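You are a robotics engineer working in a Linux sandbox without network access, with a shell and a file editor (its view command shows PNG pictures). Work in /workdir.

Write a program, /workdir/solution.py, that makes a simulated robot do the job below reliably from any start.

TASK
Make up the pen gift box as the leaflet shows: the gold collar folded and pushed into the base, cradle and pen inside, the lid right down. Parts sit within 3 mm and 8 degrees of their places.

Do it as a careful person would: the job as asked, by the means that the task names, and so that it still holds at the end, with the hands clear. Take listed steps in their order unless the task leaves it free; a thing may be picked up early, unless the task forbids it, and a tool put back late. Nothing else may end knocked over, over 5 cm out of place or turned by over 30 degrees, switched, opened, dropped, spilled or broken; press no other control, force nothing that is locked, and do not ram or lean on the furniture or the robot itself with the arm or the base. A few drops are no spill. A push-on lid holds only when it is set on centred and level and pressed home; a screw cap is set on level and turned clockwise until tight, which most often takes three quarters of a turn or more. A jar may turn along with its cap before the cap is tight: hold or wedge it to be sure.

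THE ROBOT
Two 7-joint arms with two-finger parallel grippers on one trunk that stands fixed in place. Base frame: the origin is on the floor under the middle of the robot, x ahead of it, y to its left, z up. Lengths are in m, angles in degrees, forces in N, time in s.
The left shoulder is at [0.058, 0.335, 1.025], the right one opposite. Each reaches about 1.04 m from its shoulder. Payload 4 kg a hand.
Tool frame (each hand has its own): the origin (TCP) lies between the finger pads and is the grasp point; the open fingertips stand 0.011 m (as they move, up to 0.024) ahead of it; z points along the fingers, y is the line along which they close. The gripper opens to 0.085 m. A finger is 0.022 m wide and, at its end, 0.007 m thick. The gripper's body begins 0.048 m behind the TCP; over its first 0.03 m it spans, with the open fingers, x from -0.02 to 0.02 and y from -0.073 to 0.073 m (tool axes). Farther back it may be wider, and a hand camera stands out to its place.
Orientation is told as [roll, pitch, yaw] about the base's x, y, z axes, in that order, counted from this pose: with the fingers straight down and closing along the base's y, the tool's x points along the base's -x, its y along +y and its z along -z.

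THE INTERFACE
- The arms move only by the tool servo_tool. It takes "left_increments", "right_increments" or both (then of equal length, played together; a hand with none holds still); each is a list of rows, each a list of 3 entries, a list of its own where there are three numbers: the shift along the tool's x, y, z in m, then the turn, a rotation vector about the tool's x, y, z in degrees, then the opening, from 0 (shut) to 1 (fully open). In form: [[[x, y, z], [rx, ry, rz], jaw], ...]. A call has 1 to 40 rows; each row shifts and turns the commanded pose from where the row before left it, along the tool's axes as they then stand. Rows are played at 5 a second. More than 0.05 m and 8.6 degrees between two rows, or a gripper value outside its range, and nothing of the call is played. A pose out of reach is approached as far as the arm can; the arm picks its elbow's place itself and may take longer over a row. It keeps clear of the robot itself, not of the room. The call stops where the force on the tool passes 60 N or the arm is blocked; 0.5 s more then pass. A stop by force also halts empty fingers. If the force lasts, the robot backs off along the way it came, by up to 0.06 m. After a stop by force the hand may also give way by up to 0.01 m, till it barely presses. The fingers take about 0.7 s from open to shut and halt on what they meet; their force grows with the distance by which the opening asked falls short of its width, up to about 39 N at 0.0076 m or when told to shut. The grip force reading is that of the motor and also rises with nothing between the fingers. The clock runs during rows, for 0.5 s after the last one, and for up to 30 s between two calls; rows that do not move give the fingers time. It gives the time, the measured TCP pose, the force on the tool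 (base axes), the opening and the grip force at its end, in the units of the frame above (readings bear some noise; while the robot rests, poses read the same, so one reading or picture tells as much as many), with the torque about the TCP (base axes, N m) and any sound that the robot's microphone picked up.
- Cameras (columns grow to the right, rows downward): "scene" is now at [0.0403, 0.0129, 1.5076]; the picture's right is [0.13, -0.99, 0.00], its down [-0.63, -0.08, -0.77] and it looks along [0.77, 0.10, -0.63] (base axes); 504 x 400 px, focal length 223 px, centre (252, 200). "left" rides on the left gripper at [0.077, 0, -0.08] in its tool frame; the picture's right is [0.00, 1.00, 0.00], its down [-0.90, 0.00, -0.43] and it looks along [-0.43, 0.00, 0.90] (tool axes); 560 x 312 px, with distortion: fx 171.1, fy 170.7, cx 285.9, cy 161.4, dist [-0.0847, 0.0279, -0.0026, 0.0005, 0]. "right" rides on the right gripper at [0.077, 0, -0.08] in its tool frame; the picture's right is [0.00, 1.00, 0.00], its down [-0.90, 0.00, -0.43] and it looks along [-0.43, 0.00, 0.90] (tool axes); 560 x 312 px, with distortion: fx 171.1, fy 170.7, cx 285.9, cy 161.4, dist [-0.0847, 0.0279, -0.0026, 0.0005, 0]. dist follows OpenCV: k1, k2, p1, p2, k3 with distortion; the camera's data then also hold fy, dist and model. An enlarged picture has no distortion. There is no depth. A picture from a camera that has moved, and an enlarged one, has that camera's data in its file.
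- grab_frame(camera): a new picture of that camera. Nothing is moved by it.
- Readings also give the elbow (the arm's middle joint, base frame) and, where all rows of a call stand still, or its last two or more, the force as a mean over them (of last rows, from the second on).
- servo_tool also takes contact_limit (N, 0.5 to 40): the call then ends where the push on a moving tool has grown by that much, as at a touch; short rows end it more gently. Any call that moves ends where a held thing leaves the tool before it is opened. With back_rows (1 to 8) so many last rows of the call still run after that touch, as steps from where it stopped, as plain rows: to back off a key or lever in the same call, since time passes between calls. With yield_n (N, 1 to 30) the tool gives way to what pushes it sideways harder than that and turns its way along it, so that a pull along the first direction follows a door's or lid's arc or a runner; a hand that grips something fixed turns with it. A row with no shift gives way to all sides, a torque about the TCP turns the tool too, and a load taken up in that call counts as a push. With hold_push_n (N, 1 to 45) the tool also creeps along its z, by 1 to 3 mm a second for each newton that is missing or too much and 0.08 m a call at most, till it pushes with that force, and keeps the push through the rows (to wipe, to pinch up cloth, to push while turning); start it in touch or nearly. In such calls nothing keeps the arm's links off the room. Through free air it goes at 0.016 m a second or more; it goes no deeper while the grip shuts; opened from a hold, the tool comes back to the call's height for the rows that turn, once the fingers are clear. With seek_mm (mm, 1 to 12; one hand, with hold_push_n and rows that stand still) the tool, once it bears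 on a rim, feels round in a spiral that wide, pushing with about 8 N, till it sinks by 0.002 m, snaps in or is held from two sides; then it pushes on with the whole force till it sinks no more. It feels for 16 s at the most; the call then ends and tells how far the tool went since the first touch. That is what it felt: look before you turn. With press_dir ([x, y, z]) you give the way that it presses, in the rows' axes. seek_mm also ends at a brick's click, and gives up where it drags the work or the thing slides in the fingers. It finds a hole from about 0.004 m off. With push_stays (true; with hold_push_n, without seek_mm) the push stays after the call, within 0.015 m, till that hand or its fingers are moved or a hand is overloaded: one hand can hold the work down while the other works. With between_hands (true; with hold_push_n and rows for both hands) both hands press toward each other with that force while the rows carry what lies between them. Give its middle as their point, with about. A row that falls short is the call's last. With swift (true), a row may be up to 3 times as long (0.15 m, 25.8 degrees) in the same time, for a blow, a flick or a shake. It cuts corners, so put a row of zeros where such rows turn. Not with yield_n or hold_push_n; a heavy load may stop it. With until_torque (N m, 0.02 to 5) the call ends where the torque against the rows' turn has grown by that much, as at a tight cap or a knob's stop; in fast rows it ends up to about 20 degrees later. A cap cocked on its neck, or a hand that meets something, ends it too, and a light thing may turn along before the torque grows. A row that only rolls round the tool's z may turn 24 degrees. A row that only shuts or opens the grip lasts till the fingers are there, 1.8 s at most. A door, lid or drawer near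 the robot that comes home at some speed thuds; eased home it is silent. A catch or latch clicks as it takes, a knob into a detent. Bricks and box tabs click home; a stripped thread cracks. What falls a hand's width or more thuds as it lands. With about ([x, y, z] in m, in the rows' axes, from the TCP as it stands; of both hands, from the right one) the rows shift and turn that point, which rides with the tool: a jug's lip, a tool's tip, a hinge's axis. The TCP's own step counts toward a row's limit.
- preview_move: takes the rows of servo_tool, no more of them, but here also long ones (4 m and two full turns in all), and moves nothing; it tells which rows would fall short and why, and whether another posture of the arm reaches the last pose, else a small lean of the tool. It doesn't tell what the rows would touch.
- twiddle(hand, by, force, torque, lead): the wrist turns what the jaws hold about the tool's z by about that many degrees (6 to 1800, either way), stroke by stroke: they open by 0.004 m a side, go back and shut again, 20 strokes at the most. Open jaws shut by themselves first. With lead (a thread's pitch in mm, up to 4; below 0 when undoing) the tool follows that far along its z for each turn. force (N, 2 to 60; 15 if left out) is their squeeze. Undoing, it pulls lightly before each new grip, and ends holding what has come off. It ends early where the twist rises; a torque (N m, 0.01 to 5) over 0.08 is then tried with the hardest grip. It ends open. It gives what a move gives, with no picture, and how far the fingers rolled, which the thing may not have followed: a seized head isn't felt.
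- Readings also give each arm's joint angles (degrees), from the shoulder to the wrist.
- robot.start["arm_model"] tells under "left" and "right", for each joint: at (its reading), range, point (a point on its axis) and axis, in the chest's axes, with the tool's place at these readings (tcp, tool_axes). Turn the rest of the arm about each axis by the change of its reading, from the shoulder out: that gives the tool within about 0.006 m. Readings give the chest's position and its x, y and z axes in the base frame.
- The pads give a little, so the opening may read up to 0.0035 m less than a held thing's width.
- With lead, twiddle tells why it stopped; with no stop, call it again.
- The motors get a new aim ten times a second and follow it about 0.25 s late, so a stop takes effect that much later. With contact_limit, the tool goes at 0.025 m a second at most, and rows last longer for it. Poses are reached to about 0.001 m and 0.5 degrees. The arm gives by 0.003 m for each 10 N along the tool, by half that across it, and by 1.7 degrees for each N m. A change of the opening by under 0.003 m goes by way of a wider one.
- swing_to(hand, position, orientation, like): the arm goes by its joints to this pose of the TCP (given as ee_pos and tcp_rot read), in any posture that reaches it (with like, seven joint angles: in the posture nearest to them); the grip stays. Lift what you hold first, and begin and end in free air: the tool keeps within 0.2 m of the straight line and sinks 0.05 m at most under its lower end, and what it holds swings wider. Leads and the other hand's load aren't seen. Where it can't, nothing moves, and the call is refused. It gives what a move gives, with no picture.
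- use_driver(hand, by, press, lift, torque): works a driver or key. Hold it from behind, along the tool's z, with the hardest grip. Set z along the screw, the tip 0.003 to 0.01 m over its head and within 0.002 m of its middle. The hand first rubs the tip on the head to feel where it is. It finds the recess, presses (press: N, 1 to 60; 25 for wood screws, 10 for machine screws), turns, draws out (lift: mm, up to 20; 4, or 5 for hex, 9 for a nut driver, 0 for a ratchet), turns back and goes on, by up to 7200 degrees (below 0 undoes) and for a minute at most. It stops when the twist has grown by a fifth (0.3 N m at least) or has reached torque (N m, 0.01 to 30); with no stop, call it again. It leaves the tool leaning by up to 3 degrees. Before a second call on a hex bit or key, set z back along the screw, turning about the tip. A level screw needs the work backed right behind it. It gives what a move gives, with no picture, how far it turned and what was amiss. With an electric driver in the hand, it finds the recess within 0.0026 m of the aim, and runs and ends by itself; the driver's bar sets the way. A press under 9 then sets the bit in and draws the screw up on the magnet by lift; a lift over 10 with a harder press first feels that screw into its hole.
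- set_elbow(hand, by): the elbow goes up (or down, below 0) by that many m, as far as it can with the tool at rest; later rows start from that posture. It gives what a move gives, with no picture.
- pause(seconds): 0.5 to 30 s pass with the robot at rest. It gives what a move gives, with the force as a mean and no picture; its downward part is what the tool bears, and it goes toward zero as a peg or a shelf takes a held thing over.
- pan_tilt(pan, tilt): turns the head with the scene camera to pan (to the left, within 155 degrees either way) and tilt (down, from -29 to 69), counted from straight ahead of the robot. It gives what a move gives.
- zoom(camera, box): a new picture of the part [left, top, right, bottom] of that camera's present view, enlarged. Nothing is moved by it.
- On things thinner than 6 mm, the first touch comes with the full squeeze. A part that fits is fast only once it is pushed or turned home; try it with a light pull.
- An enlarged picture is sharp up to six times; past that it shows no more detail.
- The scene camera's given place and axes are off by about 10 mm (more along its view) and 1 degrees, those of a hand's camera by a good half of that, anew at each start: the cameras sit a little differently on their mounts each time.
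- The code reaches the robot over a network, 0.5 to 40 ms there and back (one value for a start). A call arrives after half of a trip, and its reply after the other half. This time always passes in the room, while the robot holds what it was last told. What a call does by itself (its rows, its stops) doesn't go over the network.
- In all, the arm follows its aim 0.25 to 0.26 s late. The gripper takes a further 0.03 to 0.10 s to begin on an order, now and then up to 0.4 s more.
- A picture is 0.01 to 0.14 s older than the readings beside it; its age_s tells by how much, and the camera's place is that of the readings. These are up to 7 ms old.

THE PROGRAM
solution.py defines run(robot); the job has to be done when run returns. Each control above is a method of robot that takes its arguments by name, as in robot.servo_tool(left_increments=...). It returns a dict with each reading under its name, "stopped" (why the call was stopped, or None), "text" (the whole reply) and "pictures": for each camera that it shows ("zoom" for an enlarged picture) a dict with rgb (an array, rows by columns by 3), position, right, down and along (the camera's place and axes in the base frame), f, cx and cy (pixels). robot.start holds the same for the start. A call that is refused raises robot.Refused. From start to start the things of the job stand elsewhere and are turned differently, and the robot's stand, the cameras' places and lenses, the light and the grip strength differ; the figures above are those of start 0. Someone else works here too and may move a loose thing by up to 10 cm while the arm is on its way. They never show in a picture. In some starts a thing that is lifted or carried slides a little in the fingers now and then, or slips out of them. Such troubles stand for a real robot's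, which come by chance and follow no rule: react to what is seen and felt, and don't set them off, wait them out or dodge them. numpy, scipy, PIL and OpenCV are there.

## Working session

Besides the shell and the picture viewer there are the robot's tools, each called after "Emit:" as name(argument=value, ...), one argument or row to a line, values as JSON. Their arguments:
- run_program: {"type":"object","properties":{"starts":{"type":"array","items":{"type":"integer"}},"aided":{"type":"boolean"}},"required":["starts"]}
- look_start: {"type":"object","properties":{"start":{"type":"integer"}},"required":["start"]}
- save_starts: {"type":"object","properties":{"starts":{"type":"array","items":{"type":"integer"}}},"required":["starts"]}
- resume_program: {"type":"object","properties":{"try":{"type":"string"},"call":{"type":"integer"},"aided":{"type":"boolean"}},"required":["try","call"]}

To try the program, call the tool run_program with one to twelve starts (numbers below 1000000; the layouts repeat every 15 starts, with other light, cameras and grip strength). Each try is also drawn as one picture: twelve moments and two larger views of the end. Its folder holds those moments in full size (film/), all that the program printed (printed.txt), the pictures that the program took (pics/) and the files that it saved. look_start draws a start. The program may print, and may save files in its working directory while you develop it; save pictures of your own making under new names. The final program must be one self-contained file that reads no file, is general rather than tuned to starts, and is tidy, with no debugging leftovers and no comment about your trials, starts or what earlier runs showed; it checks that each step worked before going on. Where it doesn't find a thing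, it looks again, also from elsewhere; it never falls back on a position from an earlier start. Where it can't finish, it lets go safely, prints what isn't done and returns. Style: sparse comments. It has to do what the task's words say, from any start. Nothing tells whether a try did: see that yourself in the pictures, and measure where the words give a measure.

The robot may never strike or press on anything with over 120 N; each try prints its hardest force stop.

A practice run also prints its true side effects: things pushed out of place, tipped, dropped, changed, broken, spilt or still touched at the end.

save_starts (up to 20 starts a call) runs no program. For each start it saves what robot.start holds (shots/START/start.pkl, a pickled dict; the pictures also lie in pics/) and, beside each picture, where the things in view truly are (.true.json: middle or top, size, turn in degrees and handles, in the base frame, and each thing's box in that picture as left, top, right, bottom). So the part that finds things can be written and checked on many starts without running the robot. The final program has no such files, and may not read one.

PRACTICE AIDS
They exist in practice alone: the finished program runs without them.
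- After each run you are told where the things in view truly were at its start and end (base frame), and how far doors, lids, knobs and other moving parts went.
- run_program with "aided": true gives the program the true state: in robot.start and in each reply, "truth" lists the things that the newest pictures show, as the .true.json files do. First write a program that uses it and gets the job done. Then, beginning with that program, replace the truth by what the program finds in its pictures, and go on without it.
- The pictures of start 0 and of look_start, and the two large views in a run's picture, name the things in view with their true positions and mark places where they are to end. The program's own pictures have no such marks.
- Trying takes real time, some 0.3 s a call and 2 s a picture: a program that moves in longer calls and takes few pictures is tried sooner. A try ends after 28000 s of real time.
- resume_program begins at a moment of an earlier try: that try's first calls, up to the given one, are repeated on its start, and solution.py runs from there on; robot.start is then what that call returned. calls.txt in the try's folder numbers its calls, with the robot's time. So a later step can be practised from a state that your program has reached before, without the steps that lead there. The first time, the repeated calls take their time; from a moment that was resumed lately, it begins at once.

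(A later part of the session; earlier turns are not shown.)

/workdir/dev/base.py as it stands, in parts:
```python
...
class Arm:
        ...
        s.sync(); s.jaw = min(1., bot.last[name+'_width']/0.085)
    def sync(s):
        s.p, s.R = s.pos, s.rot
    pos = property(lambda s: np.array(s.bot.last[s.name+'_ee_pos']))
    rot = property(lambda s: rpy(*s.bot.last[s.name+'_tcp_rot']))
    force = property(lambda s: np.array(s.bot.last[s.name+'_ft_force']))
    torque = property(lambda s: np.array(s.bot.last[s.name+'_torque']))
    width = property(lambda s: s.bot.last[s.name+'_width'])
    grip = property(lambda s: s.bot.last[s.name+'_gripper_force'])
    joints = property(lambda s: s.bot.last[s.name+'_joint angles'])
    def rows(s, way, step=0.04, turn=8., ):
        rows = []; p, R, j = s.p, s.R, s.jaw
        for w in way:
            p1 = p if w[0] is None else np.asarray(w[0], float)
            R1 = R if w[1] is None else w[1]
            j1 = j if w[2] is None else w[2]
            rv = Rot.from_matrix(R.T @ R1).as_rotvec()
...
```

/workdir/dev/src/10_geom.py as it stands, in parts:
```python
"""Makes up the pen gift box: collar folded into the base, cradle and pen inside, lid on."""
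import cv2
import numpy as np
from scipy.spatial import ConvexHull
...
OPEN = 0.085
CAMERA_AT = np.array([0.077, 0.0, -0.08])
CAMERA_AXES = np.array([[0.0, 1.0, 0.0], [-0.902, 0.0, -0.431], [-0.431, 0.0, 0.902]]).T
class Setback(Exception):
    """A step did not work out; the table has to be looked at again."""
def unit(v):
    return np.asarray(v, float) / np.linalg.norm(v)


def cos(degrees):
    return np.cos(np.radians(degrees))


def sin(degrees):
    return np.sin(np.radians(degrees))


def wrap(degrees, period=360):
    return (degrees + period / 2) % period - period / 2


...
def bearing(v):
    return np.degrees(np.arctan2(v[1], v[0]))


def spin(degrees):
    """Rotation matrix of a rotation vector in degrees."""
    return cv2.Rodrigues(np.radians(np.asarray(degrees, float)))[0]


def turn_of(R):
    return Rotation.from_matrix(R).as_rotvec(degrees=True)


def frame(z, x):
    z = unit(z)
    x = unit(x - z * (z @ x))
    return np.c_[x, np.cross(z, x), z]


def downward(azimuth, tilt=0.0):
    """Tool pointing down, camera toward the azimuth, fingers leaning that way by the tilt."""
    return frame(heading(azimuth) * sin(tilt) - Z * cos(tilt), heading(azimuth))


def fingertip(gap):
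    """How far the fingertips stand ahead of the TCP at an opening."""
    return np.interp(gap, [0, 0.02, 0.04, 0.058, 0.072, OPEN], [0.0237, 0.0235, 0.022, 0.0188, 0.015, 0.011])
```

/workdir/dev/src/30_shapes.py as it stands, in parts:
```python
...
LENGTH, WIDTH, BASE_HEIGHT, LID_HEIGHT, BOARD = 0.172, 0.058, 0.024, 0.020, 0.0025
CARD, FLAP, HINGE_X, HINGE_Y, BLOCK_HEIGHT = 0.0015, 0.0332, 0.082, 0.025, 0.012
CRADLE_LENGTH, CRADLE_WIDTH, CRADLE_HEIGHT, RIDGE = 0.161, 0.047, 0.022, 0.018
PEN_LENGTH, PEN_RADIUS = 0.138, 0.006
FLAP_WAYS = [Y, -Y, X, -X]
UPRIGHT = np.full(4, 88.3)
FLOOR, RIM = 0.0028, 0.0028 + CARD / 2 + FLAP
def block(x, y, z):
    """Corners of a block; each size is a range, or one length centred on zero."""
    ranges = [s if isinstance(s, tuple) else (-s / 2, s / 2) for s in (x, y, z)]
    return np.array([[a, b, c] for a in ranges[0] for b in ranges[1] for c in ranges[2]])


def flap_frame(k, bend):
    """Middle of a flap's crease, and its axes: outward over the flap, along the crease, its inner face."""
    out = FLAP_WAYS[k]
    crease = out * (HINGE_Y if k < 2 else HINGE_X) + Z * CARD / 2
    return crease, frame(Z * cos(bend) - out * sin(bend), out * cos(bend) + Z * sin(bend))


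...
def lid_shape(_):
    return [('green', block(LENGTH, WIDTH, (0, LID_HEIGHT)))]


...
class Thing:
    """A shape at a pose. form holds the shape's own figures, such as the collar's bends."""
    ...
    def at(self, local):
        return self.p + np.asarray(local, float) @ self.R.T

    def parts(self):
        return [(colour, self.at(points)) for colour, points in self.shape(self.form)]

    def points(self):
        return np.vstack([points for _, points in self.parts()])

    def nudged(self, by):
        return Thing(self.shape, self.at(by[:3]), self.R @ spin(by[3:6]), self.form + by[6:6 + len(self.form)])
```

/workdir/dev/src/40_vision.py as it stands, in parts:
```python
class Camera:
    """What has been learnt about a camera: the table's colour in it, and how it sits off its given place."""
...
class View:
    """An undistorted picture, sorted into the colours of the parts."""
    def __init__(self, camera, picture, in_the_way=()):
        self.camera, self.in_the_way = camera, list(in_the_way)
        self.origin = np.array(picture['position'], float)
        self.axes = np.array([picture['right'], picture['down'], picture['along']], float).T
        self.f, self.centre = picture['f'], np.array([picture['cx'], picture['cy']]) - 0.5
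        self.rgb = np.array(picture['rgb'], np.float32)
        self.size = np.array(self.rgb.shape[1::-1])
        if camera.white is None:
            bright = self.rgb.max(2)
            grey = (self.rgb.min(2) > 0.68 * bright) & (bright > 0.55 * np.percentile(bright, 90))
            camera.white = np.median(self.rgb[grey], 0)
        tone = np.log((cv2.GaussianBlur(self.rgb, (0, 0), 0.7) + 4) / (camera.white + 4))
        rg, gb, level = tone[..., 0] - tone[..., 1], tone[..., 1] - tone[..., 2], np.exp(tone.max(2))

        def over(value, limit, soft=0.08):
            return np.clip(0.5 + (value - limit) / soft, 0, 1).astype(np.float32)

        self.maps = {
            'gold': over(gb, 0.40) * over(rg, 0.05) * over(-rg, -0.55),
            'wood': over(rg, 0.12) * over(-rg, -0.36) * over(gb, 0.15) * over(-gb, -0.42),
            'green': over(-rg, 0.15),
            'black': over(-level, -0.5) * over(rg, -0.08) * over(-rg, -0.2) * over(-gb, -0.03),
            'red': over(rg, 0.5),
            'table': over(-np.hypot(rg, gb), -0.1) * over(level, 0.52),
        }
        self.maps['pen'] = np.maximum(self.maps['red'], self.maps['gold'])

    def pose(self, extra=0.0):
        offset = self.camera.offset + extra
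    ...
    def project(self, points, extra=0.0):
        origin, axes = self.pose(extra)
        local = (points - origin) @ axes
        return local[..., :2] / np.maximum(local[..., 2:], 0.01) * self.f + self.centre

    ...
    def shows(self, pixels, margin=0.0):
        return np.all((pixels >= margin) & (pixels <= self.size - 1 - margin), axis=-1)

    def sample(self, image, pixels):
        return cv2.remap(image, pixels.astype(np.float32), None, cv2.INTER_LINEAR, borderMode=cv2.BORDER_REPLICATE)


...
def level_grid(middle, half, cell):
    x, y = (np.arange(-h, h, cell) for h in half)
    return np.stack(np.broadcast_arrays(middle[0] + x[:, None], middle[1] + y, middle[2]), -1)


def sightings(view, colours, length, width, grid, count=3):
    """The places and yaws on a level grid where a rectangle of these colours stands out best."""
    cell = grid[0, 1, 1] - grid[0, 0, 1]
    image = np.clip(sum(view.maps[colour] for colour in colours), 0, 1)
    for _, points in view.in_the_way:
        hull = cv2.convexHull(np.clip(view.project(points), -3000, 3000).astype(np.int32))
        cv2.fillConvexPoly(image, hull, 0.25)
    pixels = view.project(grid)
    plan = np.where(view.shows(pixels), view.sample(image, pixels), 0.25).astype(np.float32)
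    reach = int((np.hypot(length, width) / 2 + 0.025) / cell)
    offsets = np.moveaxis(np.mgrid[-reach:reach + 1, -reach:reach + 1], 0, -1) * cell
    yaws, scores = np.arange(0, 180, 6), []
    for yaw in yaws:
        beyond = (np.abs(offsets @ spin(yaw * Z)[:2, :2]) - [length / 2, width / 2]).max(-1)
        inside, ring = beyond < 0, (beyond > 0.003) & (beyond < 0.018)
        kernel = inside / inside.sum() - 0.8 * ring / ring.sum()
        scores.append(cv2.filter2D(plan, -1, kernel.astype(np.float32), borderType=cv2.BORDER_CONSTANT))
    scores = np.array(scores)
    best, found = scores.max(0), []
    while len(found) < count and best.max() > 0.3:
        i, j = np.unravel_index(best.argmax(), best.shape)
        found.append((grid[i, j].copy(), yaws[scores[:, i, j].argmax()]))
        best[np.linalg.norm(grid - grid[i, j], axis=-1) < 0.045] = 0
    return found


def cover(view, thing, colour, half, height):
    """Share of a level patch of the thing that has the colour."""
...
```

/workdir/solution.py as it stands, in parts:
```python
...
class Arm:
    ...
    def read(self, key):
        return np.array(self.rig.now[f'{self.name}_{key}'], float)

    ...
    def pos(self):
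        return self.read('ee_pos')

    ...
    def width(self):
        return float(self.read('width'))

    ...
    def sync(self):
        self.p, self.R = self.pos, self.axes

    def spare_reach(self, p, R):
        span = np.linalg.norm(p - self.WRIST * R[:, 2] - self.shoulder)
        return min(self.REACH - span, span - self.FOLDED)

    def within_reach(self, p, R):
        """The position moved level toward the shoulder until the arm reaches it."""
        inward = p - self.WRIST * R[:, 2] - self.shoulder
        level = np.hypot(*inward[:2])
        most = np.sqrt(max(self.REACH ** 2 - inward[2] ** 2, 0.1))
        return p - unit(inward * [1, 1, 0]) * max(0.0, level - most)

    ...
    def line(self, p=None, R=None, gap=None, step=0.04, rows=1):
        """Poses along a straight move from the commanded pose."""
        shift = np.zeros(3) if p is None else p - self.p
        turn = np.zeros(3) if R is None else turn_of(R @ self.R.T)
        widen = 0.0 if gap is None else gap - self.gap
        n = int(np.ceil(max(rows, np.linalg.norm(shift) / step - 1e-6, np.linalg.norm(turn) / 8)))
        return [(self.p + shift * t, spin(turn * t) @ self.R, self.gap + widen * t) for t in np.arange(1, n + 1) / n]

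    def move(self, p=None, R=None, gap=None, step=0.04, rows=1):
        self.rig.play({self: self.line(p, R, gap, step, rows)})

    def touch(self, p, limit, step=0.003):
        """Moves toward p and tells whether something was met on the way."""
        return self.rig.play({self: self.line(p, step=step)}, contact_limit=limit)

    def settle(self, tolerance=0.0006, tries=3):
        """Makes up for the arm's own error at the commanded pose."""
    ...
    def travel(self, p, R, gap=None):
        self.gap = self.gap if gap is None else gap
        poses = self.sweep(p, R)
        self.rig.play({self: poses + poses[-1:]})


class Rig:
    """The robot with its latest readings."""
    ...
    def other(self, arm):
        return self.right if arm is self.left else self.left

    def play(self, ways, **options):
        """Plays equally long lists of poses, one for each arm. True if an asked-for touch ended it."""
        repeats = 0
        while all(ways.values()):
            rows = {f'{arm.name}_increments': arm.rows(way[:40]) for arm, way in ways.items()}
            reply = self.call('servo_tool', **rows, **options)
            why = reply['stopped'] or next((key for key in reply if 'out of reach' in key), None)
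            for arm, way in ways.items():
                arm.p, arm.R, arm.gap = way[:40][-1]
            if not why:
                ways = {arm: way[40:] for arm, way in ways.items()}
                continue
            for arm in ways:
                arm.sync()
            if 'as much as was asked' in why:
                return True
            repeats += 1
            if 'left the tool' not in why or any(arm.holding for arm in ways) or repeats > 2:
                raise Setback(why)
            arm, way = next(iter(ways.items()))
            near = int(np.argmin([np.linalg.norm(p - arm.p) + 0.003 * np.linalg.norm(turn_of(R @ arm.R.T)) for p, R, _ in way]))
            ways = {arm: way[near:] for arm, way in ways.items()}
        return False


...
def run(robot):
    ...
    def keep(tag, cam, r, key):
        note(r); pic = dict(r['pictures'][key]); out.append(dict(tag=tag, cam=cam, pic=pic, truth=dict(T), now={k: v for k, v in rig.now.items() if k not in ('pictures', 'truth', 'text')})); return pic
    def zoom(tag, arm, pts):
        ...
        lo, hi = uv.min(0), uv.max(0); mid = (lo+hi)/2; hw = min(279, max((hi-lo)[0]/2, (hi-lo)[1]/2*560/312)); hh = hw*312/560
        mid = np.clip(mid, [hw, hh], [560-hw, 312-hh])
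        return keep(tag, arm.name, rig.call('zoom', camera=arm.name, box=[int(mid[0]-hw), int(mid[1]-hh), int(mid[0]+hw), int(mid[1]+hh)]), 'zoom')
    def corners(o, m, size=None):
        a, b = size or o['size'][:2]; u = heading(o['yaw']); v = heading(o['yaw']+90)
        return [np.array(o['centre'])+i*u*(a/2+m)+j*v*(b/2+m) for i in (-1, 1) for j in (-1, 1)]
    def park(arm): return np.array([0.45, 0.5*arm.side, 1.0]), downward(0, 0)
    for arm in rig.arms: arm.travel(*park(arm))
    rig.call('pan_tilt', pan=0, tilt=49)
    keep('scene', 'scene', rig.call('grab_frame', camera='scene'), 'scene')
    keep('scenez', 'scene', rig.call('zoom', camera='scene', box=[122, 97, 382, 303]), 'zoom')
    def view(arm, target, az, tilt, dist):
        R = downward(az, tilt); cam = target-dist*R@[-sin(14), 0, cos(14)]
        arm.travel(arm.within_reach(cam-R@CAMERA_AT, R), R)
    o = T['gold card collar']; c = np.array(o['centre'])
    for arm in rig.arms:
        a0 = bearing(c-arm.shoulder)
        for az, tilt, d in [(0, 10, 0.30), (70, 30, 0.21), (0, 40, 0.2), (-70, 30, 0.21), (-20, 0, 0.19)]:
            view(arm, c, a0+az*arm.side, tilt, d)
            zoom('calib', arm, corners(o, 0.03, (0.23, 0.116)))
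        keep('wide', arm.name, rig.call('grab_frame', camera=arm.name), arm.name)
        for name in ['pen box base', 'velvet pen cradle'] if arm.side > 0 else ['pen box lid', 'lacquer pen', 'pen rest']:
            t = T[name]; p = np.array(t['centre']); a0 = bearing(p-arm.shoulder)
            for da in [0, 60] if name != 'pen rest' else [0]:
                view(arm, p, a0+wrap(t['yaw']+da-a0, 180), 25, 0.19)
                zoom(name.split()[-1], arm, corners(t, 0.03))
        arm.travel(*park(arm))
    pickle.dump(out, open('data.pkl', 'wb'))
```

View /tmp/t.png

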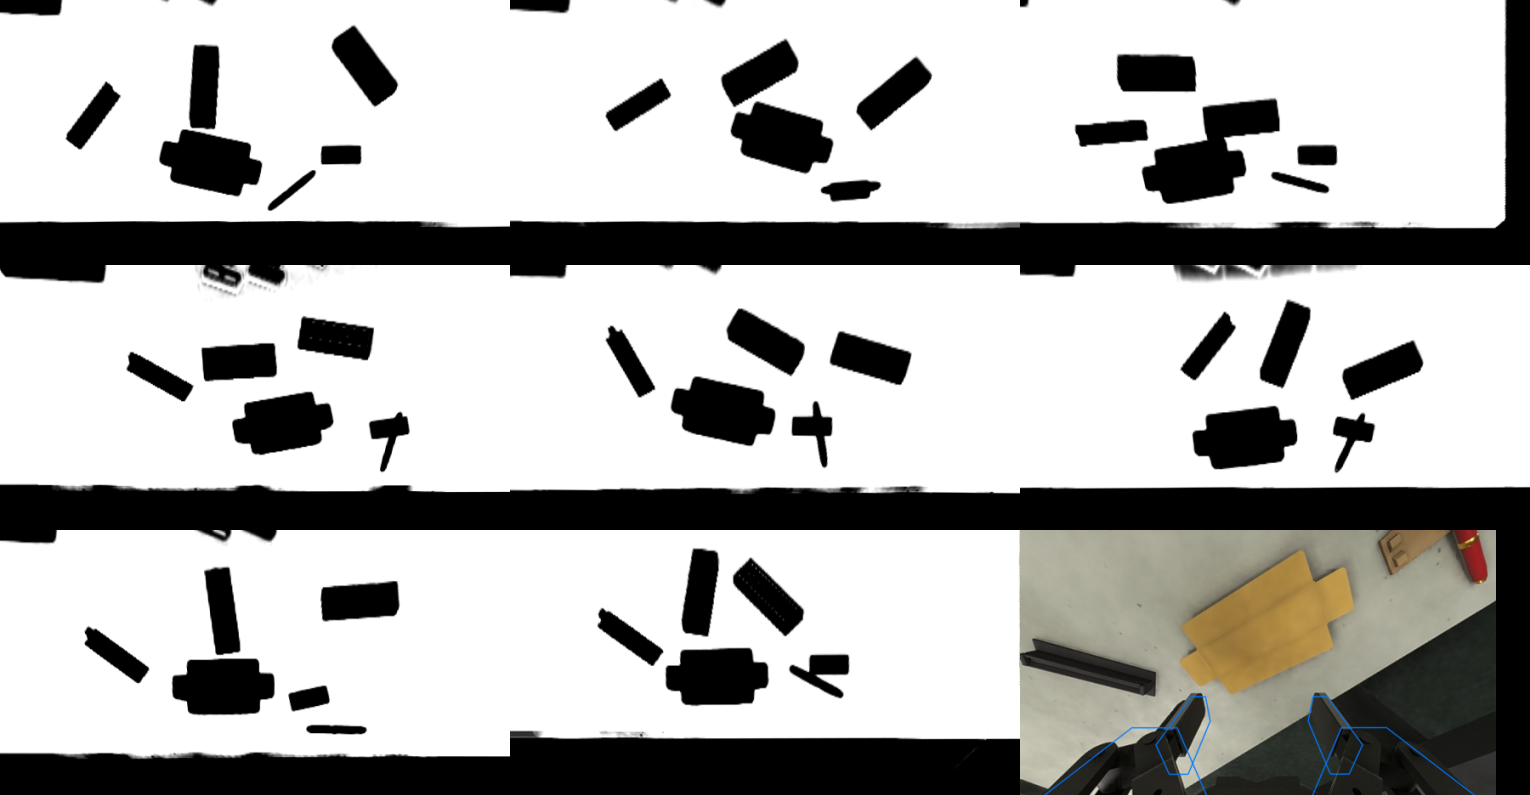

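```bash
cd /workdir/dev/src; python3 - <<'EOF'
p='40_vision.py'; s=open(p).read()
s=s.replace("""        self.maps['pen'] = np.maximum(self.maps['red'], self.maps['gold'])
""","""        self.maps['pen'] = np.maximum(self.maps['red'], self.maps['gold'])
        self.maps['lid'] = cv2.morphologyEx(self.maps['green'], cv2.MORPH_CLOSE, np.ones((5, 5)))
""")
s=s.replace("""    for _, points in view.in_the_way:
        hull = cv2.convexHull(np.clip(view.project(points), -3000, 3000).astype(np.int32))
        cv2.fillConvexPoly(image, hull, 0.25)
    pixels = view.project(grid)
    plan = np.where(view.shows(pixels), view.sample(image, pixels), 0.25).astype(np.float32)
""","""    for colour, points in view.in_the_way:
        if colour is None:
            cv2.fillConvexPoly(image, cv2.convexHull(np.clip(view.project(points), -3000, 3000).astype(np.int32)), 0.25)
    pixels = view.project(grid)
    plan = np.where(view.shows(pixels) & allowed, view.sample(image, pixels), 0.25).astype(np.float32)
""")
s=s.replace("def sightings(view, colours, length, width, grid, count=3):","def sightings(view, colours, length, width, grid, allowed=True, count=3):")
s=s.replace("borderType=cv2.BORDER_CONSTANT","borderType=cv2.BORDER_REPLICATE")
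s=s.replace("""        found.append((grid[i, j].copy(), yaws[scores[:, i, j].argmax()]))
        best[np.linalg.norm(grid - grid[i, j], axis=-1) < 0.045] = 0
""","""        yaw = yaws[scores[:, i, j].argmax()]
        found.append((grid[i, j].copy(), yaw))
        best[(np.abs((grid - grid[i, j]) @ spin(yaw * Z))[..., :2] < [length * 0.7, width / 2 + 0.012]).all(-1)] = 0
""")
open(p,'w').write(s)
p='30_shapes.py'; s=open(p).read()
s=s.replace("return [('green', block(LENGTH, WIDTH, (0, LID_HEIGHT)))]","return [('lid', block(LENGTH, WIDTH, (0, LID_HEIGHT)))]")
s+='''    def flap(self, k, bend=None):
        crease, axes = flap_frame(k, self.form[k] if bend is None else bend)
        return self.at(crease), self.R @ axes

    def facing(self, way):
        """The same thing, described with its x axis toward the way."""
        if self.R[:, 0] @ way >= 0:
            return self
        return Thing(self.shape, self.p, self.R @ spin(180 * Z), self.form[[1, 0, 3, 2]] if len(self.form) else ())

    def seen_from(self, p, R):
        return Thing(self.shape, R.T @ (self.p - p), R.T @ self.R, self.form)

    def carried_by(self, p, R):
        return Thing(self.shape, p + R @ self.p, R @ self.R, self.form)

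    def hand_for(self, goal):
        """The tool pose that brings this thing, given in the tool frame, to the goal."""
        R = goal.R @ self.R.T
        return goal.p - R @ self.p, R

    def gaps(self, points):
        """Level distance of the nearest point from each part."""
        local = (points - self.p) @ self.R
        return np.array([np.maximum(corners.min(0) - local, local - corners.max(0))[:, :2].max(1).min()
                         for _, corners in self.shape(self.form)])


# grip: the width between the fingers; low: the fingertips' height over the underside.
Kind = namedtuple('Kind', 'shape colours length width height grip low')
KINDS = {
    'collar': Kind(collar_shape, ['gold'], 0.18, 0.11, 0.002, 0.047, 0.0),
    'base': Kind(base_shape, ['green'], LENGTH, WIDTH, BASE_HEIGHT, WIDTH, 0.004),
    'box': Kind(box_shape, ['green', 'gold', 'black', 'red'], LENGTH, WIDTH, RIM, WIDTH, 0.004),
    'lid': Kind(lid_shape, ['lid'], LENGTH, WIDTH, LID_HEIGHT, WIDTH, 0.003),
    'cradle': Kind(cradle_shape, ['black'], CRADLE_LENGTH, CRADLE_WIDTH, CRADLE_HEIGHT, RIDGE, 0.007),
    'pen': Kind(pen_shape, ['red'], PEN_LENGTH, 2 * PEN_RADIUS, 2 * PEN_RADIUS, 2 * PEN_RADIUS, 0.0),
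    'rest': Kind(rest_shape, ['wood'], 0.09, 0.04, 0.008, 0.04, 0.0),
}


'''
s=s.replace("self.form + by[6:6 + len(self.form)])\n\n\n    def flap","self.form + by[6:6 + len(self.form)])\n\n    def flap")
open(p,'w').write(s)
p='10_geom.py'; s=open(p).read()
s=s.replace("import cv2\n","from collections import namedtuple\nfrom itertools import product\n\nimport cv2\n")
open(p,'w').write(s)
EOF
cat > 50_bench.py <<'EOF'
class Bench:
    """Looking at the table, and picking things up and putting them down on it."""
    MIDDLE, HALF, CELL = np.array([0.72, 0.0]), (0.3, 0.6), 0.003

    def __init__(self, robot):
        self.rig = Rig(robot)
        self.arms = self.rig.arms
        self.cameras = {name: Camera(name) for name in ('scene', 'left', 'right')}
        self.lenses = dict(robot.start['pictures'])
        self.table = 0.74
        self.things, self.held = {}, {}
        self.overview = self.top = None

    def picture(self, name, points=None, margin=0.025):
        """A view from a camera, enlarged to the points."""
        lens = self.lenses[name]
        size = np.array(lens['rgb'].shape[1::-1])
        middle, half = size / 2, size / 2
        if points is not None:
            if name == 'scene':
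                origin, axes = np.array(lens['position']), np.array([lens['right'], lens['down'], lens['along']]).T
            else:
                arm = getattr(self.rig, name)
                origin, axes = arm.pos + arm.axes @ CAMERA_AT, arm.axes @ CAMERA_AXES
            local = (points - origin) @ axes
            depth = np.maximum(local[:, 2:], 0.02)
            pixels, pad = local[:, :2] / depth * lens['f'] + [lens['cx'], lens['cy']], margin * lens['f'] / depth
            low, high = np.maximum((pixels - pad).min(0), 0), np.minimum((pixels + pad).max(0), size)
            half = half * np.clip(((high - low) / size).max(), 1 / 6, 1)
            middle = np.clip((low + high) / 2, half, size - half)
        reply = self.rig.call('zoom', camera=name, box=[int(round(v)) for v in (*(middle - half), *(middle + half))])
        hands = [part for arm in self.arms for part in Thing(gripper_shape, arm.pos, arm.axes, [arm.width]).parts()]
        return View(self.cameras[name], reply['pictures']['zoom'], hands)

    def park(self, arm):
        spot = np.array([0.45, 0.5 * arm.side, self.table + 0.26])
        if np.linalg.norm(arm.p - spot) > 0.02:
            if arm.p[2] < self.table + 0.1:
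                arm.move(arm.within_reach(np.r_[arm.p[:2], self.table + 0.12], arm.R))
            arm.travel(spot, downward(0))

    def look_from(self, arm, target, R, distance):
        """Brings the hand's camera to face the target over the fingers."""
        arm.travel(target - R @ (distance * np.array([-sin(14), 0, cos(14)]) + CAMERA_AT), R)

    def grid(self, z):
        return level_grid([*self.MIDDLE, z], self.HALF, self.CELL)

    def survey(self):
        """Parks the hands and maps the table top with the scene camera."""
        for arm in self.arms:
            self.park(arm)
        if self.overview is None:
            self.rig.call('pan_tilt', pan=0, tilt=49)
            self.lenses['scene'] = self.rig.call('grab_frame', camera='scene')['pictures']['scene']
        self.overview = self.picture('scene', np.array([[x, y, self.table] for x in (0.52, 1.0) for y in (-0.5, 0.5)]))
        self.map_top()

    def map_top(self):
        pixels = self.overview.project(self.grid(self.table))
        bare = (self.overview.sample(self.overview.maps['table'], pixels) > 0.5) & self.overview.shows(pixels)
        self.bare = cv2.morphologyEx(bare.astype(np.uint8), cv2.MORPH_CLOSE, np.ones((2, 2)))
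        outlines, _ = cv2.findContours(self.bare, cv2.RETR_EXTERNAL, cv2.CHAIN_APPROX_SIMPLE)
        self.top = cv2.fillConvexPoly(np.zeros_like(self.bare), cv2.convexHull(max(outlines, key=cv2.contourArea)), 1)

    def on_top(self, points):
        cells = np.rint((points[..., :2] - self.MIDDLE + self.HALF) / self.CELL).astype(int)
        cells = np.clip(cells, 0, np.array(self.top.shape) - 1)
        return self.top[cells[..., 0], cells[..., 1]] > 0

    def refine(self, name, views, guess, reach=0.012):
        """Fits a thing that lies on the table near the guess."""
        play = {'pen': [0.01, 0.01, 0.003, 0, 3, 8], 'collar': [0.01, 0.01, 0.006, 0.5, 0.5, 8] + [2] * 4,
                'box': [0.01, 0.01, 0.0004, 0, 0, 8] + [1] * 4}.get(name, [0.01, 0.01, 0.0004, 0, 0, 8])
        found = fit(views, guess, play, reach)
        if name in ('base', 'lid'):
            lettered = 1 - cover(views[-1], found, 'green', (0.06, 0.012), KINDS[name].height)
            found.match *= (lettered > 0.06) == (name == 'lid')
        DBG.fit(name, views, found)  #DBG
        return found

    def lying(self, name, p, yaw):
        form = {'collar': np.zeros(4), 'box': UPRIGHT}.get(name, ())
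        return Thing(KINDS[name].shape, [*p[:2], self.table + BLOCK_HEIGHT * (name == 'collar')], spin(yaw * Z), form)

    def detect(self, name, view, near=None):
        """The best match for a thing in a view, or None."""
        kind = KINDS[name]
        z = self.lying(name, [0, 0], 0).p[2] + kind.height / 2
        grid = self.grid(z) if near is None else level_grid([*near[:2], z], (0.22, 0.22), self.CELL)
        spots = sightings(view, kind.colours, kind.length, kind.width, grid, self.on_top(grid))
        found = [self.refine(name, [view], self.lying(name, p, yaw)) for p, yaw in spots]
        best = max(found, key=lambda thing: thing.match, default=None)
        return best if best and best.match > (0.3 if name == 'rest' else 0.52) else None

    def find(self, name):
        """Finds a thing in the overview, else with the hands' cameras from several places."""
        thing = self.detect(name, self.overview)
        for arm, x, y in product(self.arms, (0.62, 0.82), (0.3, 0.05)):
            if thing is None and not arm.holding:
                target = np.array([x, y * arm.side, self.table])
                self.look_from(arm, target, downward(bearing(target - arm.shoulder), 25), 0.3)
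                thing = self.detect(name, self.picture(arm.name), target)
                self.park(arm)
        if thing is None:
            raise Setback(f'the {name} is nowhere to be seen')
        self.things[name] = thing
        return thing

    def note(self, *names):
        """Notes where other things lie, to keep the fingers clear of them."""
        for name in names:
            self.things.pop(name, None)
            thing = self.detect(name, self.overview)
            if thing:
                self.things[name] = thing

    def sight(self, name, arm, earlier=()):
        """Measures a thing with a hand's camera, searching around where it was if it has moved."""
        guess = self.things[name]
        view = self.picture(arm.name, guess.points())
        view.in_the_way += self.load_parts()
        thing = self.refine(name, [*earlier, view], guess)
        if min(thing.matches) < 0.7 or thing.match < 0.7:
            view = self.picture(arm.name)
            view.in_the_way += self.load_parts()
            thing = self.detect(name, view, guess.p)
            if thing is None:
                raise Setback(f'the {name} is not where it was')
        self.things[name] = thing
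        return thing, view

    def load_parts(self):
        return [(None, points) for arm, (_, load) in self.held.items() for _, points in load.carried_by(arm.pos, arm.axes).parts()]

    def calibrate(self):
        """Works out how the cameras sit, and the table's height, from views of the flat collar."""
        for camera in self.cameras.values():
            camera.offset = np.zeros(6)
        self.survey()
        kind = KINDS['collar']
        spots = sightings(self.overview, kind.colours, kind.length, kind.width, self.grid(self.table + BLOCK_HEIGHT), self.top > 0, 1)
        collar = self.lying('collar', *spots[0]) if spots else self.find('collar')
        from_scene, views, places = collar.p, [], []
        for arm in self.arms:
            for swing, tilt, distance in [(0, 10, 0.28), (70, 30, 0.21), (0, 40, 0.2), (-70, 30, 0.21), (-20, 5, 0.2)]:
                self.look_from(arm, collar.p, downward(bearing(collar.p - arm.shoulder) + swing * arm.side, tilt), distance)
                views.append(self.picture(arm.name, collar.points(), 0.03 if swing or tilt > 10 else 0.08))
                spots = sightings(views[-1], kind.colours, kind.length, kind.width, level_grid(collar.p, (0.2, 0.2), 0.004), count=1)
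                if not spots:
                    raise Setback('the collar is not in view')
                places.append(spots[0][0])
                collar = self.lying('collar', np.median(places, 0), spots[0][1] if len(places) == 1 else collar.yaw)
            self.park(arm)
        hands = [self.cameras[arm.name] for arm in self.arms]
        collar = fit(views, collar, [0.02, 0.02, 0.02, 0, 0, 8, 0, 0, 0, 0], 0.028, hands)
        DBG.fit('collar', views[:1], collar)  #DBG
        if min(collar.matches) < 0.8:
            raise Setback('the views of the collar do not agree')
        for camera, offset in zip(hands, collar.offsets):
            camera.offset = offset
        scene = self.cameras['scene']
        scene.offset[:3] = self.overview.axes.T @ (collar.p - from_scene)
        scene.offset = fit([self.overview], collar, np.zeros(10), 0.015, [scene]).offsets[0]
        self.table = collar.p[2] - BLOCK_HEIGHT
        self.things['support'] = Thing(support_shape, collar.p - Z * BLOCK_HEIGHT, collar.R)
        DBG.say('table', self.table, *[c.offset * ([1e3] * 3 + [1] * 3) for c in hands])  #DBG

    def crowding(self, p, R, gap, *ignored):
        """How much the open fingers at this pose crowd other things."""
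        tips = p + np.array([[x, s * (gap / 2 + y), fingertip(gap)] for x in (-0.013, 0, 0.013) for y in (0, 0.009) for s in (1, -1)]) @ R.T
        return sum(np.clip(0.006 - thing.gaps(tips), 0, 0.012).sum() for name, thing in self.things.items() if name not in ignored)

    def grip_pose(self, name, thing, azimuth, tilt, shift):
        kind = KINDS[name]
        R = thing.R @ downward(azimuth, tilt)
        tip = thing.at([shift, 0, kind.low + 0.011 * sin(tilt)]) + (R[:, 2] - thing.R[:, 2] * (R[:, 2] @ thing.R[:, 2])) * 0.006
        p = tip - R[:, 2] * fingertip(kind.grip)
        lowest = tip[2] - 0.011 * abs(R[2, 0])
        return p + Z * max(0.0, self.table + 0.0005 - lowest), R

    def plan_grip(self, name, thing, arms, goal=None):
        """The easiest grip across the thing from which the arm also reaches the goal, or None."""
        kind, options = KINDS[name], []
        tilts, skews = ((10, 20, 30) if name == 'pen' else (15, 25, 35, 42)), (0, 12, -12, 23, -23)
        for arm, flip, tilt, skew, shift in product(arms, (0, 180), tilts, skews, (0, 0.012, -0.012, 0.026, -0.026)):
            p, R = self.grip_pose(name, thing, flip + skew, tilt, shift)
            spare = min(arm.spare_reach(p, R), arm.spare_reach(p + Z * 0.05, R))
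            swing = abs(wrap(bearing(R[:, 0]) - bearing(p - arm.shoulder)))
            if spare < 0 or swing > 120:
                continue
            load = Thing(thing.shape, thing.p, thing.R @ spin(skew * Z), thing.form).seen_from(p, R)
            if goal is not None:
                end, axes = load.hand_for(self.turned_for(arm, load, goal))
                if min(arm.spare_reach(end, axes), arm.spare_reach(end + Z * 0.06, axes)) < 0:
                    continue
            cost = tilt / 25 + abs(skew) / 12 + abs(shift) * 40 + swing / 200 + max(0, 0.015 - spare) * 50
            options.append((cost, arm, p, R, skew, load))
        best = None
        for cost, arm, p, R, skew, load in sorted(options, key=lambda option: option[0]):
            if best and cost > best[0]:
                break
            gap = min(OPEN, kind.grip / cos(skew) + 0.024 * abs(sin(skew)) / cos(skew) + 0.014)
            cost += 400 * self.crowding(p, R, gap, name)
            if not best or cost < best[0]:
                best = cost, arm, p, R, gap, load
        return best and best[1:]

    @staticmethod
    def turned_for(arm, load, goal):
        """The goal the way round in which the hand leans to its own side."""
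        return goal.facing(unit(goal.p - arm.shoulder + X * 0.0 - Y * arm.side * 0.3) * np.sign(load.R[0, 0]))

    def grasp(self, arm, p, R, grip, guard=4):
        """Goes straight down to the pose, or until the fingers touch, and shuts them on the width."""
        if arm.touch(p, guard, step=0.005):
            if arm.p[2] - p[2] > 0.006:
                raise Setback('something is under the fingers')
            arm.move(arm.p + Z * 0.001)
        arm.move(gap=max(0.0, grip - 0.0065), rows=4)
        arm.move(rows=2)
        DBG.say('grasp', arm.name, 'width', arm.width, 'force', arm.read('gripper_force'), arm.force, (arm.pos - p) * 1e3)  #DBG
        if not grip - 0.004 < arm.width < grip + 0.003:
            raise Setback('the fingers missed')
        arm.holding = True

    def pick(self, name, goal=None):
        """Picks a thing up with a hand that can take it to the goal, and gives that hand."""
        thing, arms, views = self.things[name], self.arms, []
        for _ in range(7):
            plan = self.plan_grip(name, thing, arms, goal) or self.plan_grip(name, thing, self.arms, goal)
            if plan is None:
                raise Setback(f'the {name} is out of reach')
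            arm, p, R, gap, load = plan
            if [arm] != arms:
                self.park(self.rig.other(arm))
                arms, views = [arm], []
            if len(views) == 2:
                break
            if arm.p[2] < p[2] + 0.05 and not views:
                arm.move(arm.within_reach(arm.p + Z * 0.05, arm.R))
            aside = R[:, 1] * np.sign(R[:, 1] @ (arm.shoulder - p)) * 0.05
            arm.travel(p + (Z * 0.045 if views else Z * 0.095 + aside), R, gap)
            before = thing
            thing, view = self.sight(name, arm, views)
            moved = np.linalg.norm(thing.p - before.p) > (0.004 if views else 0.025)
            views = [] if moved else views + [view]
        else:
            raise Setback(f'the {name} does not lie still')
        arm.travel(p + Z * (KINDS[name].height + 0.006), R, gap)
        arm.settle(0.001)
        self.grasp(arm, p, R, KINDS[name].grip)
        lift = arm.pos - p
        load.p -= R.T @ (lift - R[:, 1] * (lift @ R[:, 1]))
        self.held[arm] = name, load
        del self.things[name]
        arm.move(arm.p + Z * 0.055, step=0.02)
        return arm

    def check_load(self, arm, view=None):
        """Measures how the thing sits in the fingers."""
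        name, load = self.held[arm]
        if abs(arm.width - KINDS[name].grip) > 0.0045:
            raise Setback(f'the {name} has slipped out')
        guess = load.carried_by(arm.pos, arm.axes)
        view = view or self.picture(arm.name, guess.points(), 0.015)
        play = [0.008, 0.0008, 0.004, 0 if name == 'pen' else 1.5, 6, 1.5]
        seen = fit([view], guess, play, 0.008)
        if seen.match < 0.8:
            tries = [fit([view], guess.nudged(np.array([x, 0, 0, 0, pitch, 0])), play, 0.014)
                     for x, pitch in product((0, -0.015, 0.015), (0, -15, 15))]
            seen = max(tries + [seen], key=lambda thing: thing.match)
        DBG.fit(name + ' held', [view], seen)  #DBG
        if seen.match < 0.5:
            raise Setback(f'the {name} does not sit in the fingers')
        self.held[arm] = name, seen.seen_from(arm.pos, arm.axes)
        return self.held[arm][1]

    def let_go(self, arm, widen=0.008):
        arm.holding = False
        self.held.pop(arm, None)
        arm.move(gap=min(OPEN, arm.width + widen), rows=3)
        arm.move(rows=1)
        arm.move(arm.within_reach(arm.p + Z * 0.06, arm.R), step=0.015)

    def put_down(self, arm, spot):
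        name, load = self.held[arm]
        goal = self.turned_for(arm, load, spot)
        p, R = load.hand_for(goal)
        arm.travel(p + Z * 0.055, R)
        p, R = self.check_load(arm).hand_for(goal)
        arm.move(p + Z * 0.012, R, step=0.02)
        arm.touch(p - Z * 0.004, 3)
        self.let_go(arm)
        self.things[name] = Thing(load.shape, goal.p, goal.R, load.form)

    def free_spot(self, name, spare_reach):
        """The roomiest place for a thing near the middle of the table, within the reach asked for."""
        bare = self.bare.copy()
        if name in self.things:
            own = np.zeros(self.overview.rgb.shape[:2], np.uint8)
            cv2.fillConvexPoly(own, cv2.convexHull(self.overview.project(self.things[name].points()).astype(np.int32)), 1)
            bare |= self.overview.sample(cv2.dilate(own, np.ones((7, 7))), self.overview.project(self.grid(self.table)))
        inner = cv2.erode(self.top, np.ones((13, 13)))
        room = cv2.distanceTransform(bare & inner, cv2.DIST_L2, 3) * self.CELL
        rim = np.array([[x, y, 0] for x in np.linspace(-1, 1, 9) * LENGTH / 2 for y in (-WIDTH / 2, 0, WIDTH / 2)]
                       + [[x, y, 0] for x in (-0.012, 0.012) for y in (-0.04, 0.04)])
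        options = []
        for x, y, yaw in product(np.arange(0.52, 0.8, 0.009), np.arange(-0.24, 0.25, 0.015), (90, 75, 105, 60, 120)):
            cells = np.rint(((rim @ spin(yaw * Z).T)[:, :2] + [x, y] - self.MIDDLE + self.HALF) / self.CELL).astype(int)
            clear = room[cells[:, 0], cells[:, 1]].min()
            if clear > 0:
                options.append((min(clear, 0.022) - 0.03 * np.hypot(x - 0.6, y) - abs(yaw - 90) * 5e-5, x, y, yaw))
        best = None
        for score, x, y, yaw in sorted(options, reverse=True):
            if best and score < best[0]:
                break
            spot = self.lying(name, [x, y], yaw)
            needed, wished = spare_reach(spot)
            score += 0.3 * np.clip(wished, -0.025, 0)
            if needed > 0 and (not best or score > best[0]):
                best = score, spot
        if not best:
            raise Setback(f'there is no room for the {name}')
        DBG.say('spot', name, best[1].p, best[1].yaw, 'score', best[0])  #DBG
        return best[1]


EOF
cat > 60_job.py <<'EOF'
class Job(Bench):
    """The steps of the leaflet."""
    CREASED, CARRY_BEND, PINCH = 40, 60, 0.034

    def placing_reach(self, box):
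        """The reach that the worse hand has to spare when it sets something into the box."""
        lean = box.facing(Y).yaw
        return min(arm.spare_reach(box.p + Z * 0.11, downward(lean + 90 + 90 * arm.side, 25)) for arm in self.arms)

    def collar_reach(self, base):
        tray = Thing(collar_shape, base.p + Z * 0.07, base.facing(Y).R, np.full(4, self.CARRY_BEND))
        spare = [arm.spare_reach(*self.tab_pose(tray, k)) for arm, k in zip(self.arms, (2, 3))]
        return min(*spare, max(arm.spare_reach(base.p + Z * 0.06, downward(tray.yaw - 90, 12)) for arm in self.arms))

    def shift(self, name, spare_reach):
        spot = self.free_spot(name, spare_reach)
        arm = self.pick(name, spot)
        self.put_down(arm, spot)
        arm.travel(arm.p + Z * 0.03, arm.R, OPEN)
        self.sight(name, arm)
        self.park(arm)

    def tab_pose(self, collar, k, bend=None, out=PINCH):
        """The tool pose that pinches an end tab over its top edge."""
        crease, axes = collar.flap(k, bend)
        return crease + axes[:, 0] * out, frame(-axes[:, 0], axes[:, 1] * np.sign(axes[0, 1]))

    def wall_pose(self, collar, k, bend, back=0.088):
        """The tool pose that pinches a long wall from its end."""
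        crease, axes = collar.flap(k, bend)
        away = np.sign(collar.flap(k, 0)[1][0, 0])
        return crease + axes[:, 0] * 0.021 - collar.R[:, 0] * back, frame(collar.R[:, 0], axes[:, 0] * away)

    def plan_edge_grip(self, collar, arms):
        options = []
        for arm, way, tilt in product(arms, (1, -1), (0, 14)):
            turned = collar.facing(collar.R[:, 0] * way)
            crease, axes = turned.flap(2)
            R = downward(turned.yaw + 180, tilt)
            edge = crease + axes[:, 0] * 0.021
            p = edge - R[:, 2] * (fingertip(0.047) - 0.009)
            p[2] = max(p[2], self.table + fingertip(0.047) * cos(tilt) + 0.011 * sin(tilt))
            swing = wrap(bearing(R[:, 0]) - bearing(p - arm.shoulder))
            spare = arm.spare_reach(p + Z * 0.05, R)
            if turned.form[2] < 20 and spare > 0 and abs(swing) < 130:
                cost = tilt / 14 + abs(swing) / 90 + max(0, 0.03 - spare) * 30 + 400 * self.crowding(p, R, 0.064, 'collar', 'support')
                options.append((cost, arm, p, R, turned))
        if not options:
            raise Setback('no tab of the collar is within reach')
        return min(options, key=lambda option: option[0])[1:]

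    def take_blank(self):
        """Grips a flat end tab across its edges and lifts the collar."""
        collar, arms, looks = self.things['collar'], self.arms, 0
        for _ in range(6):
            arm, p, R, collar = self.plan_edge_grip(collar, arms if looks else self.arms)
            if looks == 2:
                break
            self.park(self.rig.other(arm))
            arm.travel(p + Z * (0.05 if looks else 0.11), R, 0.064)
            before = self.things['collar'] = collar
            collar, _ = self.sight('collar', arm)
            arms, looks = [arm], looks + 1 if np.linalg.norm(collar.p - before.p) < 0.006 else 0
        else:
            raise Setback('the collar does not lie still')
        arm.travel(p + Z * 0.022, R)
        arm.settle(0.001)
        self.grasp(arm, p, R, KINDS['collar'].grip)
        self.held[arm] = 'collar', collar.seen_from(arm.pos, arm.axes)
        del self.things['collar']
        arm.move(arm.p + Z * 0.05, step=0.012)
        return arm

    def see_collar(self, guess, arms, play=(0.004, 0.003, 0.004, 3, 5, 2, 8, 8, 5, 5)):
        """Measures the collar while it is in the hands."""
        views = [self.picture(arm.name, guess.points(), 0.015) for arm in arms]
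        collar = fit(views, guess, play, 0.012)
        if collar.match < 0.75:
            tries = [fit(views, guess.nudged(np.array([0, 0, -0.0016 * pitch, 0, -pitch, 0, 0, 0, 0, 0])), play, 0.02) for pitch in (-10, 0, 10, 20)]
            collar = max(tries + [collar], key=lambda thing: thing.match)
        DBG.fit('collar held', views, collar)  #DBG
        if collar.match < 0.5:
            raise Setback('the collar does not sit in the fingers')
        return collar

    def present(self, holder, station):
        """Holds the collar's floor at the station."""
        for _ in range(3):
            if abs(holder.width - KINDS['collar'].grip) > 0.005:
                raise Setback('the collar has slipped out')
            collar = self.see_collar(self.held[holder][1].carried_by(holder.pos, holder.axes), [holder])
            load = collar.seen_from(holder.pos, holder.axes)
            self.held[holder] = 'collar', load
            if np.linalg.norm(collar.at(-X * HINGE_X) - station.at(-X * HINGE_X)) < 0.0025 and np.linalg.norm(collar.p - station.p) < 0.002:
                break
            holder.sync()
            holder.move(*load.hand_for(station), rows=3)
            holder.move(rows=1)
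        return collar

    def pinch(self, arm, p, R):
        arm.move(p, R, step=0.015)
        arm.move(gap=0.0, rows=5)
        arm.move(rows=2)
        DBG.say('pinch', arm.name, arm.width, arm.force, self.rig.other(arm).force)  #DBG

    def crease_wall(self, holder, worker, station, k):
        collar = self.present(holder, station)
        start = collar.form[k]
        worker.move(*self.wall_pose(collar, k, start, 0.135), 0.032)
        worker.settle(0.001)
        self.pinch(worker, *self.wall_pose(collar, k, start))
        bends = [*np.linspace(start, 112, 19)[1:], *np.linspace(112, 60, 8)[1:]]
        self.rig.play({worker: [(*self.wall_pose(collar, k, bend), 0.0) for bend in bends]})
        worker.move(gap=0.017, rows=3)
        worker.move(worker.p - collar.R[:, 0] * 0.06)
        self.held[holder][1].form[k] = 55

    def crease_tabs(self, holder, worker, station):
        """Takes a tab in each hand and bends both; gives the tray as it then hangs."""
        collar = self.present(holder, station)
        worker.move(*self.tab_pose(collar, 3, out=0.078), 0.036)
        worker.settle(0.001)
        self.pinch(worker, *self.tab_pose(collar, 3))
        worker.holding, holder.holding = True, False
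        del self.held[holder]
        holder.move(gap=0.068, rows=3)
        holder.move(holder.p + Z * 0.04)
        sagged = collar.nudged(np.array([0, 0, -0.005, 0, 3.5, 0, 0, 0, -3.5, 3.5]))
        seen = self.see_collar(sagged, [holder])
        holder.move(holder.p + collar.R[:, 0] * 0.05)
        holder.travel(*self.tab_pose(seen, 2, out=0.09), 0.036)
        holder.settle(0.001)
        self.pinch(holder, *self.tab_pose(seen, 2))
        holder.holding = True
        holder.move(*self.tab_pose(collar, 2, seen.form[2]), rows=3)
        turns = [(seen.form[2], collar.form[3]), (55, 115), (115, 55), (self.CARRY_BEND, self.CARRY_BEND)]
        bends = np.vstack([np.linspace(a, b, int(np.abs(np.subtract(a, b)).max() / 5) + 2)[1:] for a, b in zip(turns, turns[1:])])
        self.rig.play({arm: [(*self.tab_pose(collar, k, bend), 0.0) for bend in bends[:, k - 2]] for arm, k in ((holder, 2), (worker, 3))})
        DBG.say('swept', holder.force, worker.force)  #DBG
        return Thing(collar_shape, collar.p, collar.R, [*collar.form[:2], self.CARRY_BEND, self.CARRY_BEND])

    def carry_tray(self, tray, p, R, step=0.02):
        """Moves both hands together so that the tray comes to p, R."""
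        turn = turn_of(R @ tray.R.T)
        n = int(max(np.linalg.norm(p - tray.p) / step, np.linalg.norm(turn) / 4)) + 1
        shares = [*np.arange(1, n + 1) / n, 1.0]
        self.rig.play({arm: [(tray.p + (p - tray.p) * t + spin(turn * t) @ (arm.p - tray.p), spin(turn * t) @ arm.R, arm.gap) for t in shares]
                       for arm in self.arms})
        return Thing(collar_shape, p, R, tray.form)

    def fold_collar(self):
        """Creases all four walls in the air and sets the tray on the base's rim."""
        holder = self.take_blank()
        worker = self.rig.other(holder)
        load = self.held[holder][1]
        station = Thing(collar_shape, [0.6, 0, self.table + 0.144], spin(90 * holder.side * Z), load.form)
        holder.travel(*load.hand_for(station))
        p, R = self.wall_pose(station, 0, 0, 0.17)
        worker.travel(p + Z * 0.04, R, 0.032)
        for k in sorted((0, 1), key=lambda k: station.flap(k, 0)[0][0]):
            for _ in range(3):
                if self.held[holder][1].form[k] < self.CREASED:
                    self.crease_wall(holder, worker, station, k)
                    self.present(holder, station)
        tray = self.crease_tabs(holder, worker, station)
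        for _ in range(4):
            base = self.things['base'].facing(tray.R[:, 0])
            tray = self.carry_tray(tray, base.p + Z * 0.085, base.R)
            tray = self.see_collar(tray, self.arms, (0.003, 0.003, 0.003, 2, 2, 2, 6, 6, 3, 3))
            self.held[holder] = 'collar', tray.seen_from(holder.pos, holder.axes)
            seen = self.sight('base', holder)[0].facing(tray.R[:, 0])
            if np.linalg.norm(seen.p - base.p) < 0.01:
                break
        tray = self.carry_tray(tray, seen.p + Z * (BASE_HEIGHT + 0.01), seen.R)
        tray = self.carry_tray(tray, seen.p + Z * BASE_HEIGHT, seen.R, 0.004)
        del self.held[holder]
        for arm in self.arms:
            arm.holding = False
        self.rig.play({arm: arm.line(gap=0.017, rows=4) for arm in self.arms})
        self.rig.play({arm: arm.line(arm.p - arm.R[:, 2] * 0.05, rows=4) for arm in self.arms})
        self.things['collar'] = tray

    def press_collar(self):
        base, tray = self.things['base'].facing(Y), self.things['collar']
        options = [(arm, downward(base.yaw - 90, tilt)) for tilt in (0, 6, 12) for arm in sorted(self.arms, key=lambda arm: -arm.side * base.p[1])]
        arm, R = next((o for o in options if o[0].spare_reach(base.p + Z * 0.06, o[1]) > 0), options[-2])
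        self.park(self.rig.other(arm))
        gap = 0.076
        bottom = base.p + Z * (FLOOR + CARD + 0.011 * abs(R[2, 0])) - R[:, 2] * fingertip(gap)
        arm.travel(bottom + Z * 0.1, R, gap)
        tray = self.see_collar(tray, [arm], (0.004, 0.004, 0.002, 4, 2, 3, 6, 6, 6, 6))
        if np.linalg.norm((tray.p - base.p)[:2]) > 0.007:
            raise Setback('the collar is not over the base')
        arm.move(bottom + Z * 0.026, step=0.02)
        arm.settle(0.001)
        arm.touch(bottom - Z * 0.016, 25, step=0.002)
        short = arm.pos[2] - bottom[2]
        DBG.say('pressed', short, arm.force)  #DBG
        arm.move(arm.p + Z * 0.012, step=0.006)
        arm.move(arm.within_reach(bottom + Z * 0.1, R), step=0.02)
        if short > 0.002:
            raise Setback('the collar did not go down')
        self.things['box'] = Thing(box_shape, base.p, base.R, UPRIGHT)
        self.sight('box', arm)
        del self.things['base'], self.things['collar']

    def collar_step(self):
        self.survey()
        self.find('collar')
        base = self.find('base')
        self.note('lid', 'cradle', 'pen', 'rest')
        if self.collar_reach(base) < 0.005 or abs(wrap(base.yaw - 90, 180)) > 32:
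            self.shift('base', lambda spot: (self.collar_reach(spot) - 0.005, self.placing_reach(spot) - 0.015))
        self.fold_collar()
        self.press_collar()

    def fetch(self, name):
        """Brings the box within reach of both hands and picks up the next part for it."""
        self.survey()
        self.things = {'support': self.things['support']}
        box = self.find('box')
        self.note('rest', *[other for other in ('cradle', 'pen', 'lid') if other != name and other not in self.packed])
        self.find(name)
        if self.placing_reach(box) < 0.005:
            self.shift('box', lambda spot: (self.placing_reach(spot) - 0.01, self.placing_reach(spot) - 0.03))
        box = self.things['box']
        return self.pick(name, Thing(KINDS[name].shape, box.p + Z * 0.025, box.R))

    def mouth(self, box, name, height):
        """The place of a part under the middle of the collar's top edges."""
        edges = [crease + axes[:, 0] * FLAP for crease, axes in (flap_frame(k, bend) for k, bend in enumerate(box.form))]
        return Thing(KINDS[name].shape, box.at([(edges[2][0] + edges[3][0]) / 2, (edges[0][1] + edges[1][1]) / 2, height]), box.R)

    def line_up(self, arm, height):
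        """Looks at the box from both sides of the load, and gives the load's goal in it."""
        name, load = self.held[arm]
        views = []
        for _ in range(6):
            box = self.things['box']
            p, R = load.hand_for(self.turned_for(arm, load, self.mouth(box, name, RIM + 0.025)))
            side = (KINDS[name].width / 2 + 0.042) * (-1 if views else 1) * np.sign(R[:, 1] @ (arm.p - p))
            arm.travel(p + R[:, 1] * abs(side) * (np.sign(R[:, 1] @ (arm.p - p)) * (-1 if views else 1)), R)
            if not views:
                load = self.check_load(arm)
            seen, view = self.sight('box', arm, views)
            views = views + [view] if np.linalg.norm(seen.p - box.p) < (0.003 if views else 0.02) else []
            if len(views) == 2:
                return self.turned_for(arm, load, self.mouth(seen, name, height))
        raise Setback('the box does not stand still')

    def hover(self, arm, goal, height):
        """Holds the load just over the goal, and gives the tool pose at the goal."""
        lift = Z * (self.table + height - goal.p[2])
        p, R = self.held[arm][1].hand_for(goal)
        arm.travel(p + lift + Z * 0.012, R)
        p, R = self.check_load(arm).hand_for(goal)
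        arm.move(p + lift, R, rows=2)
        arm.settle(0.0005, 4)
        return p, R

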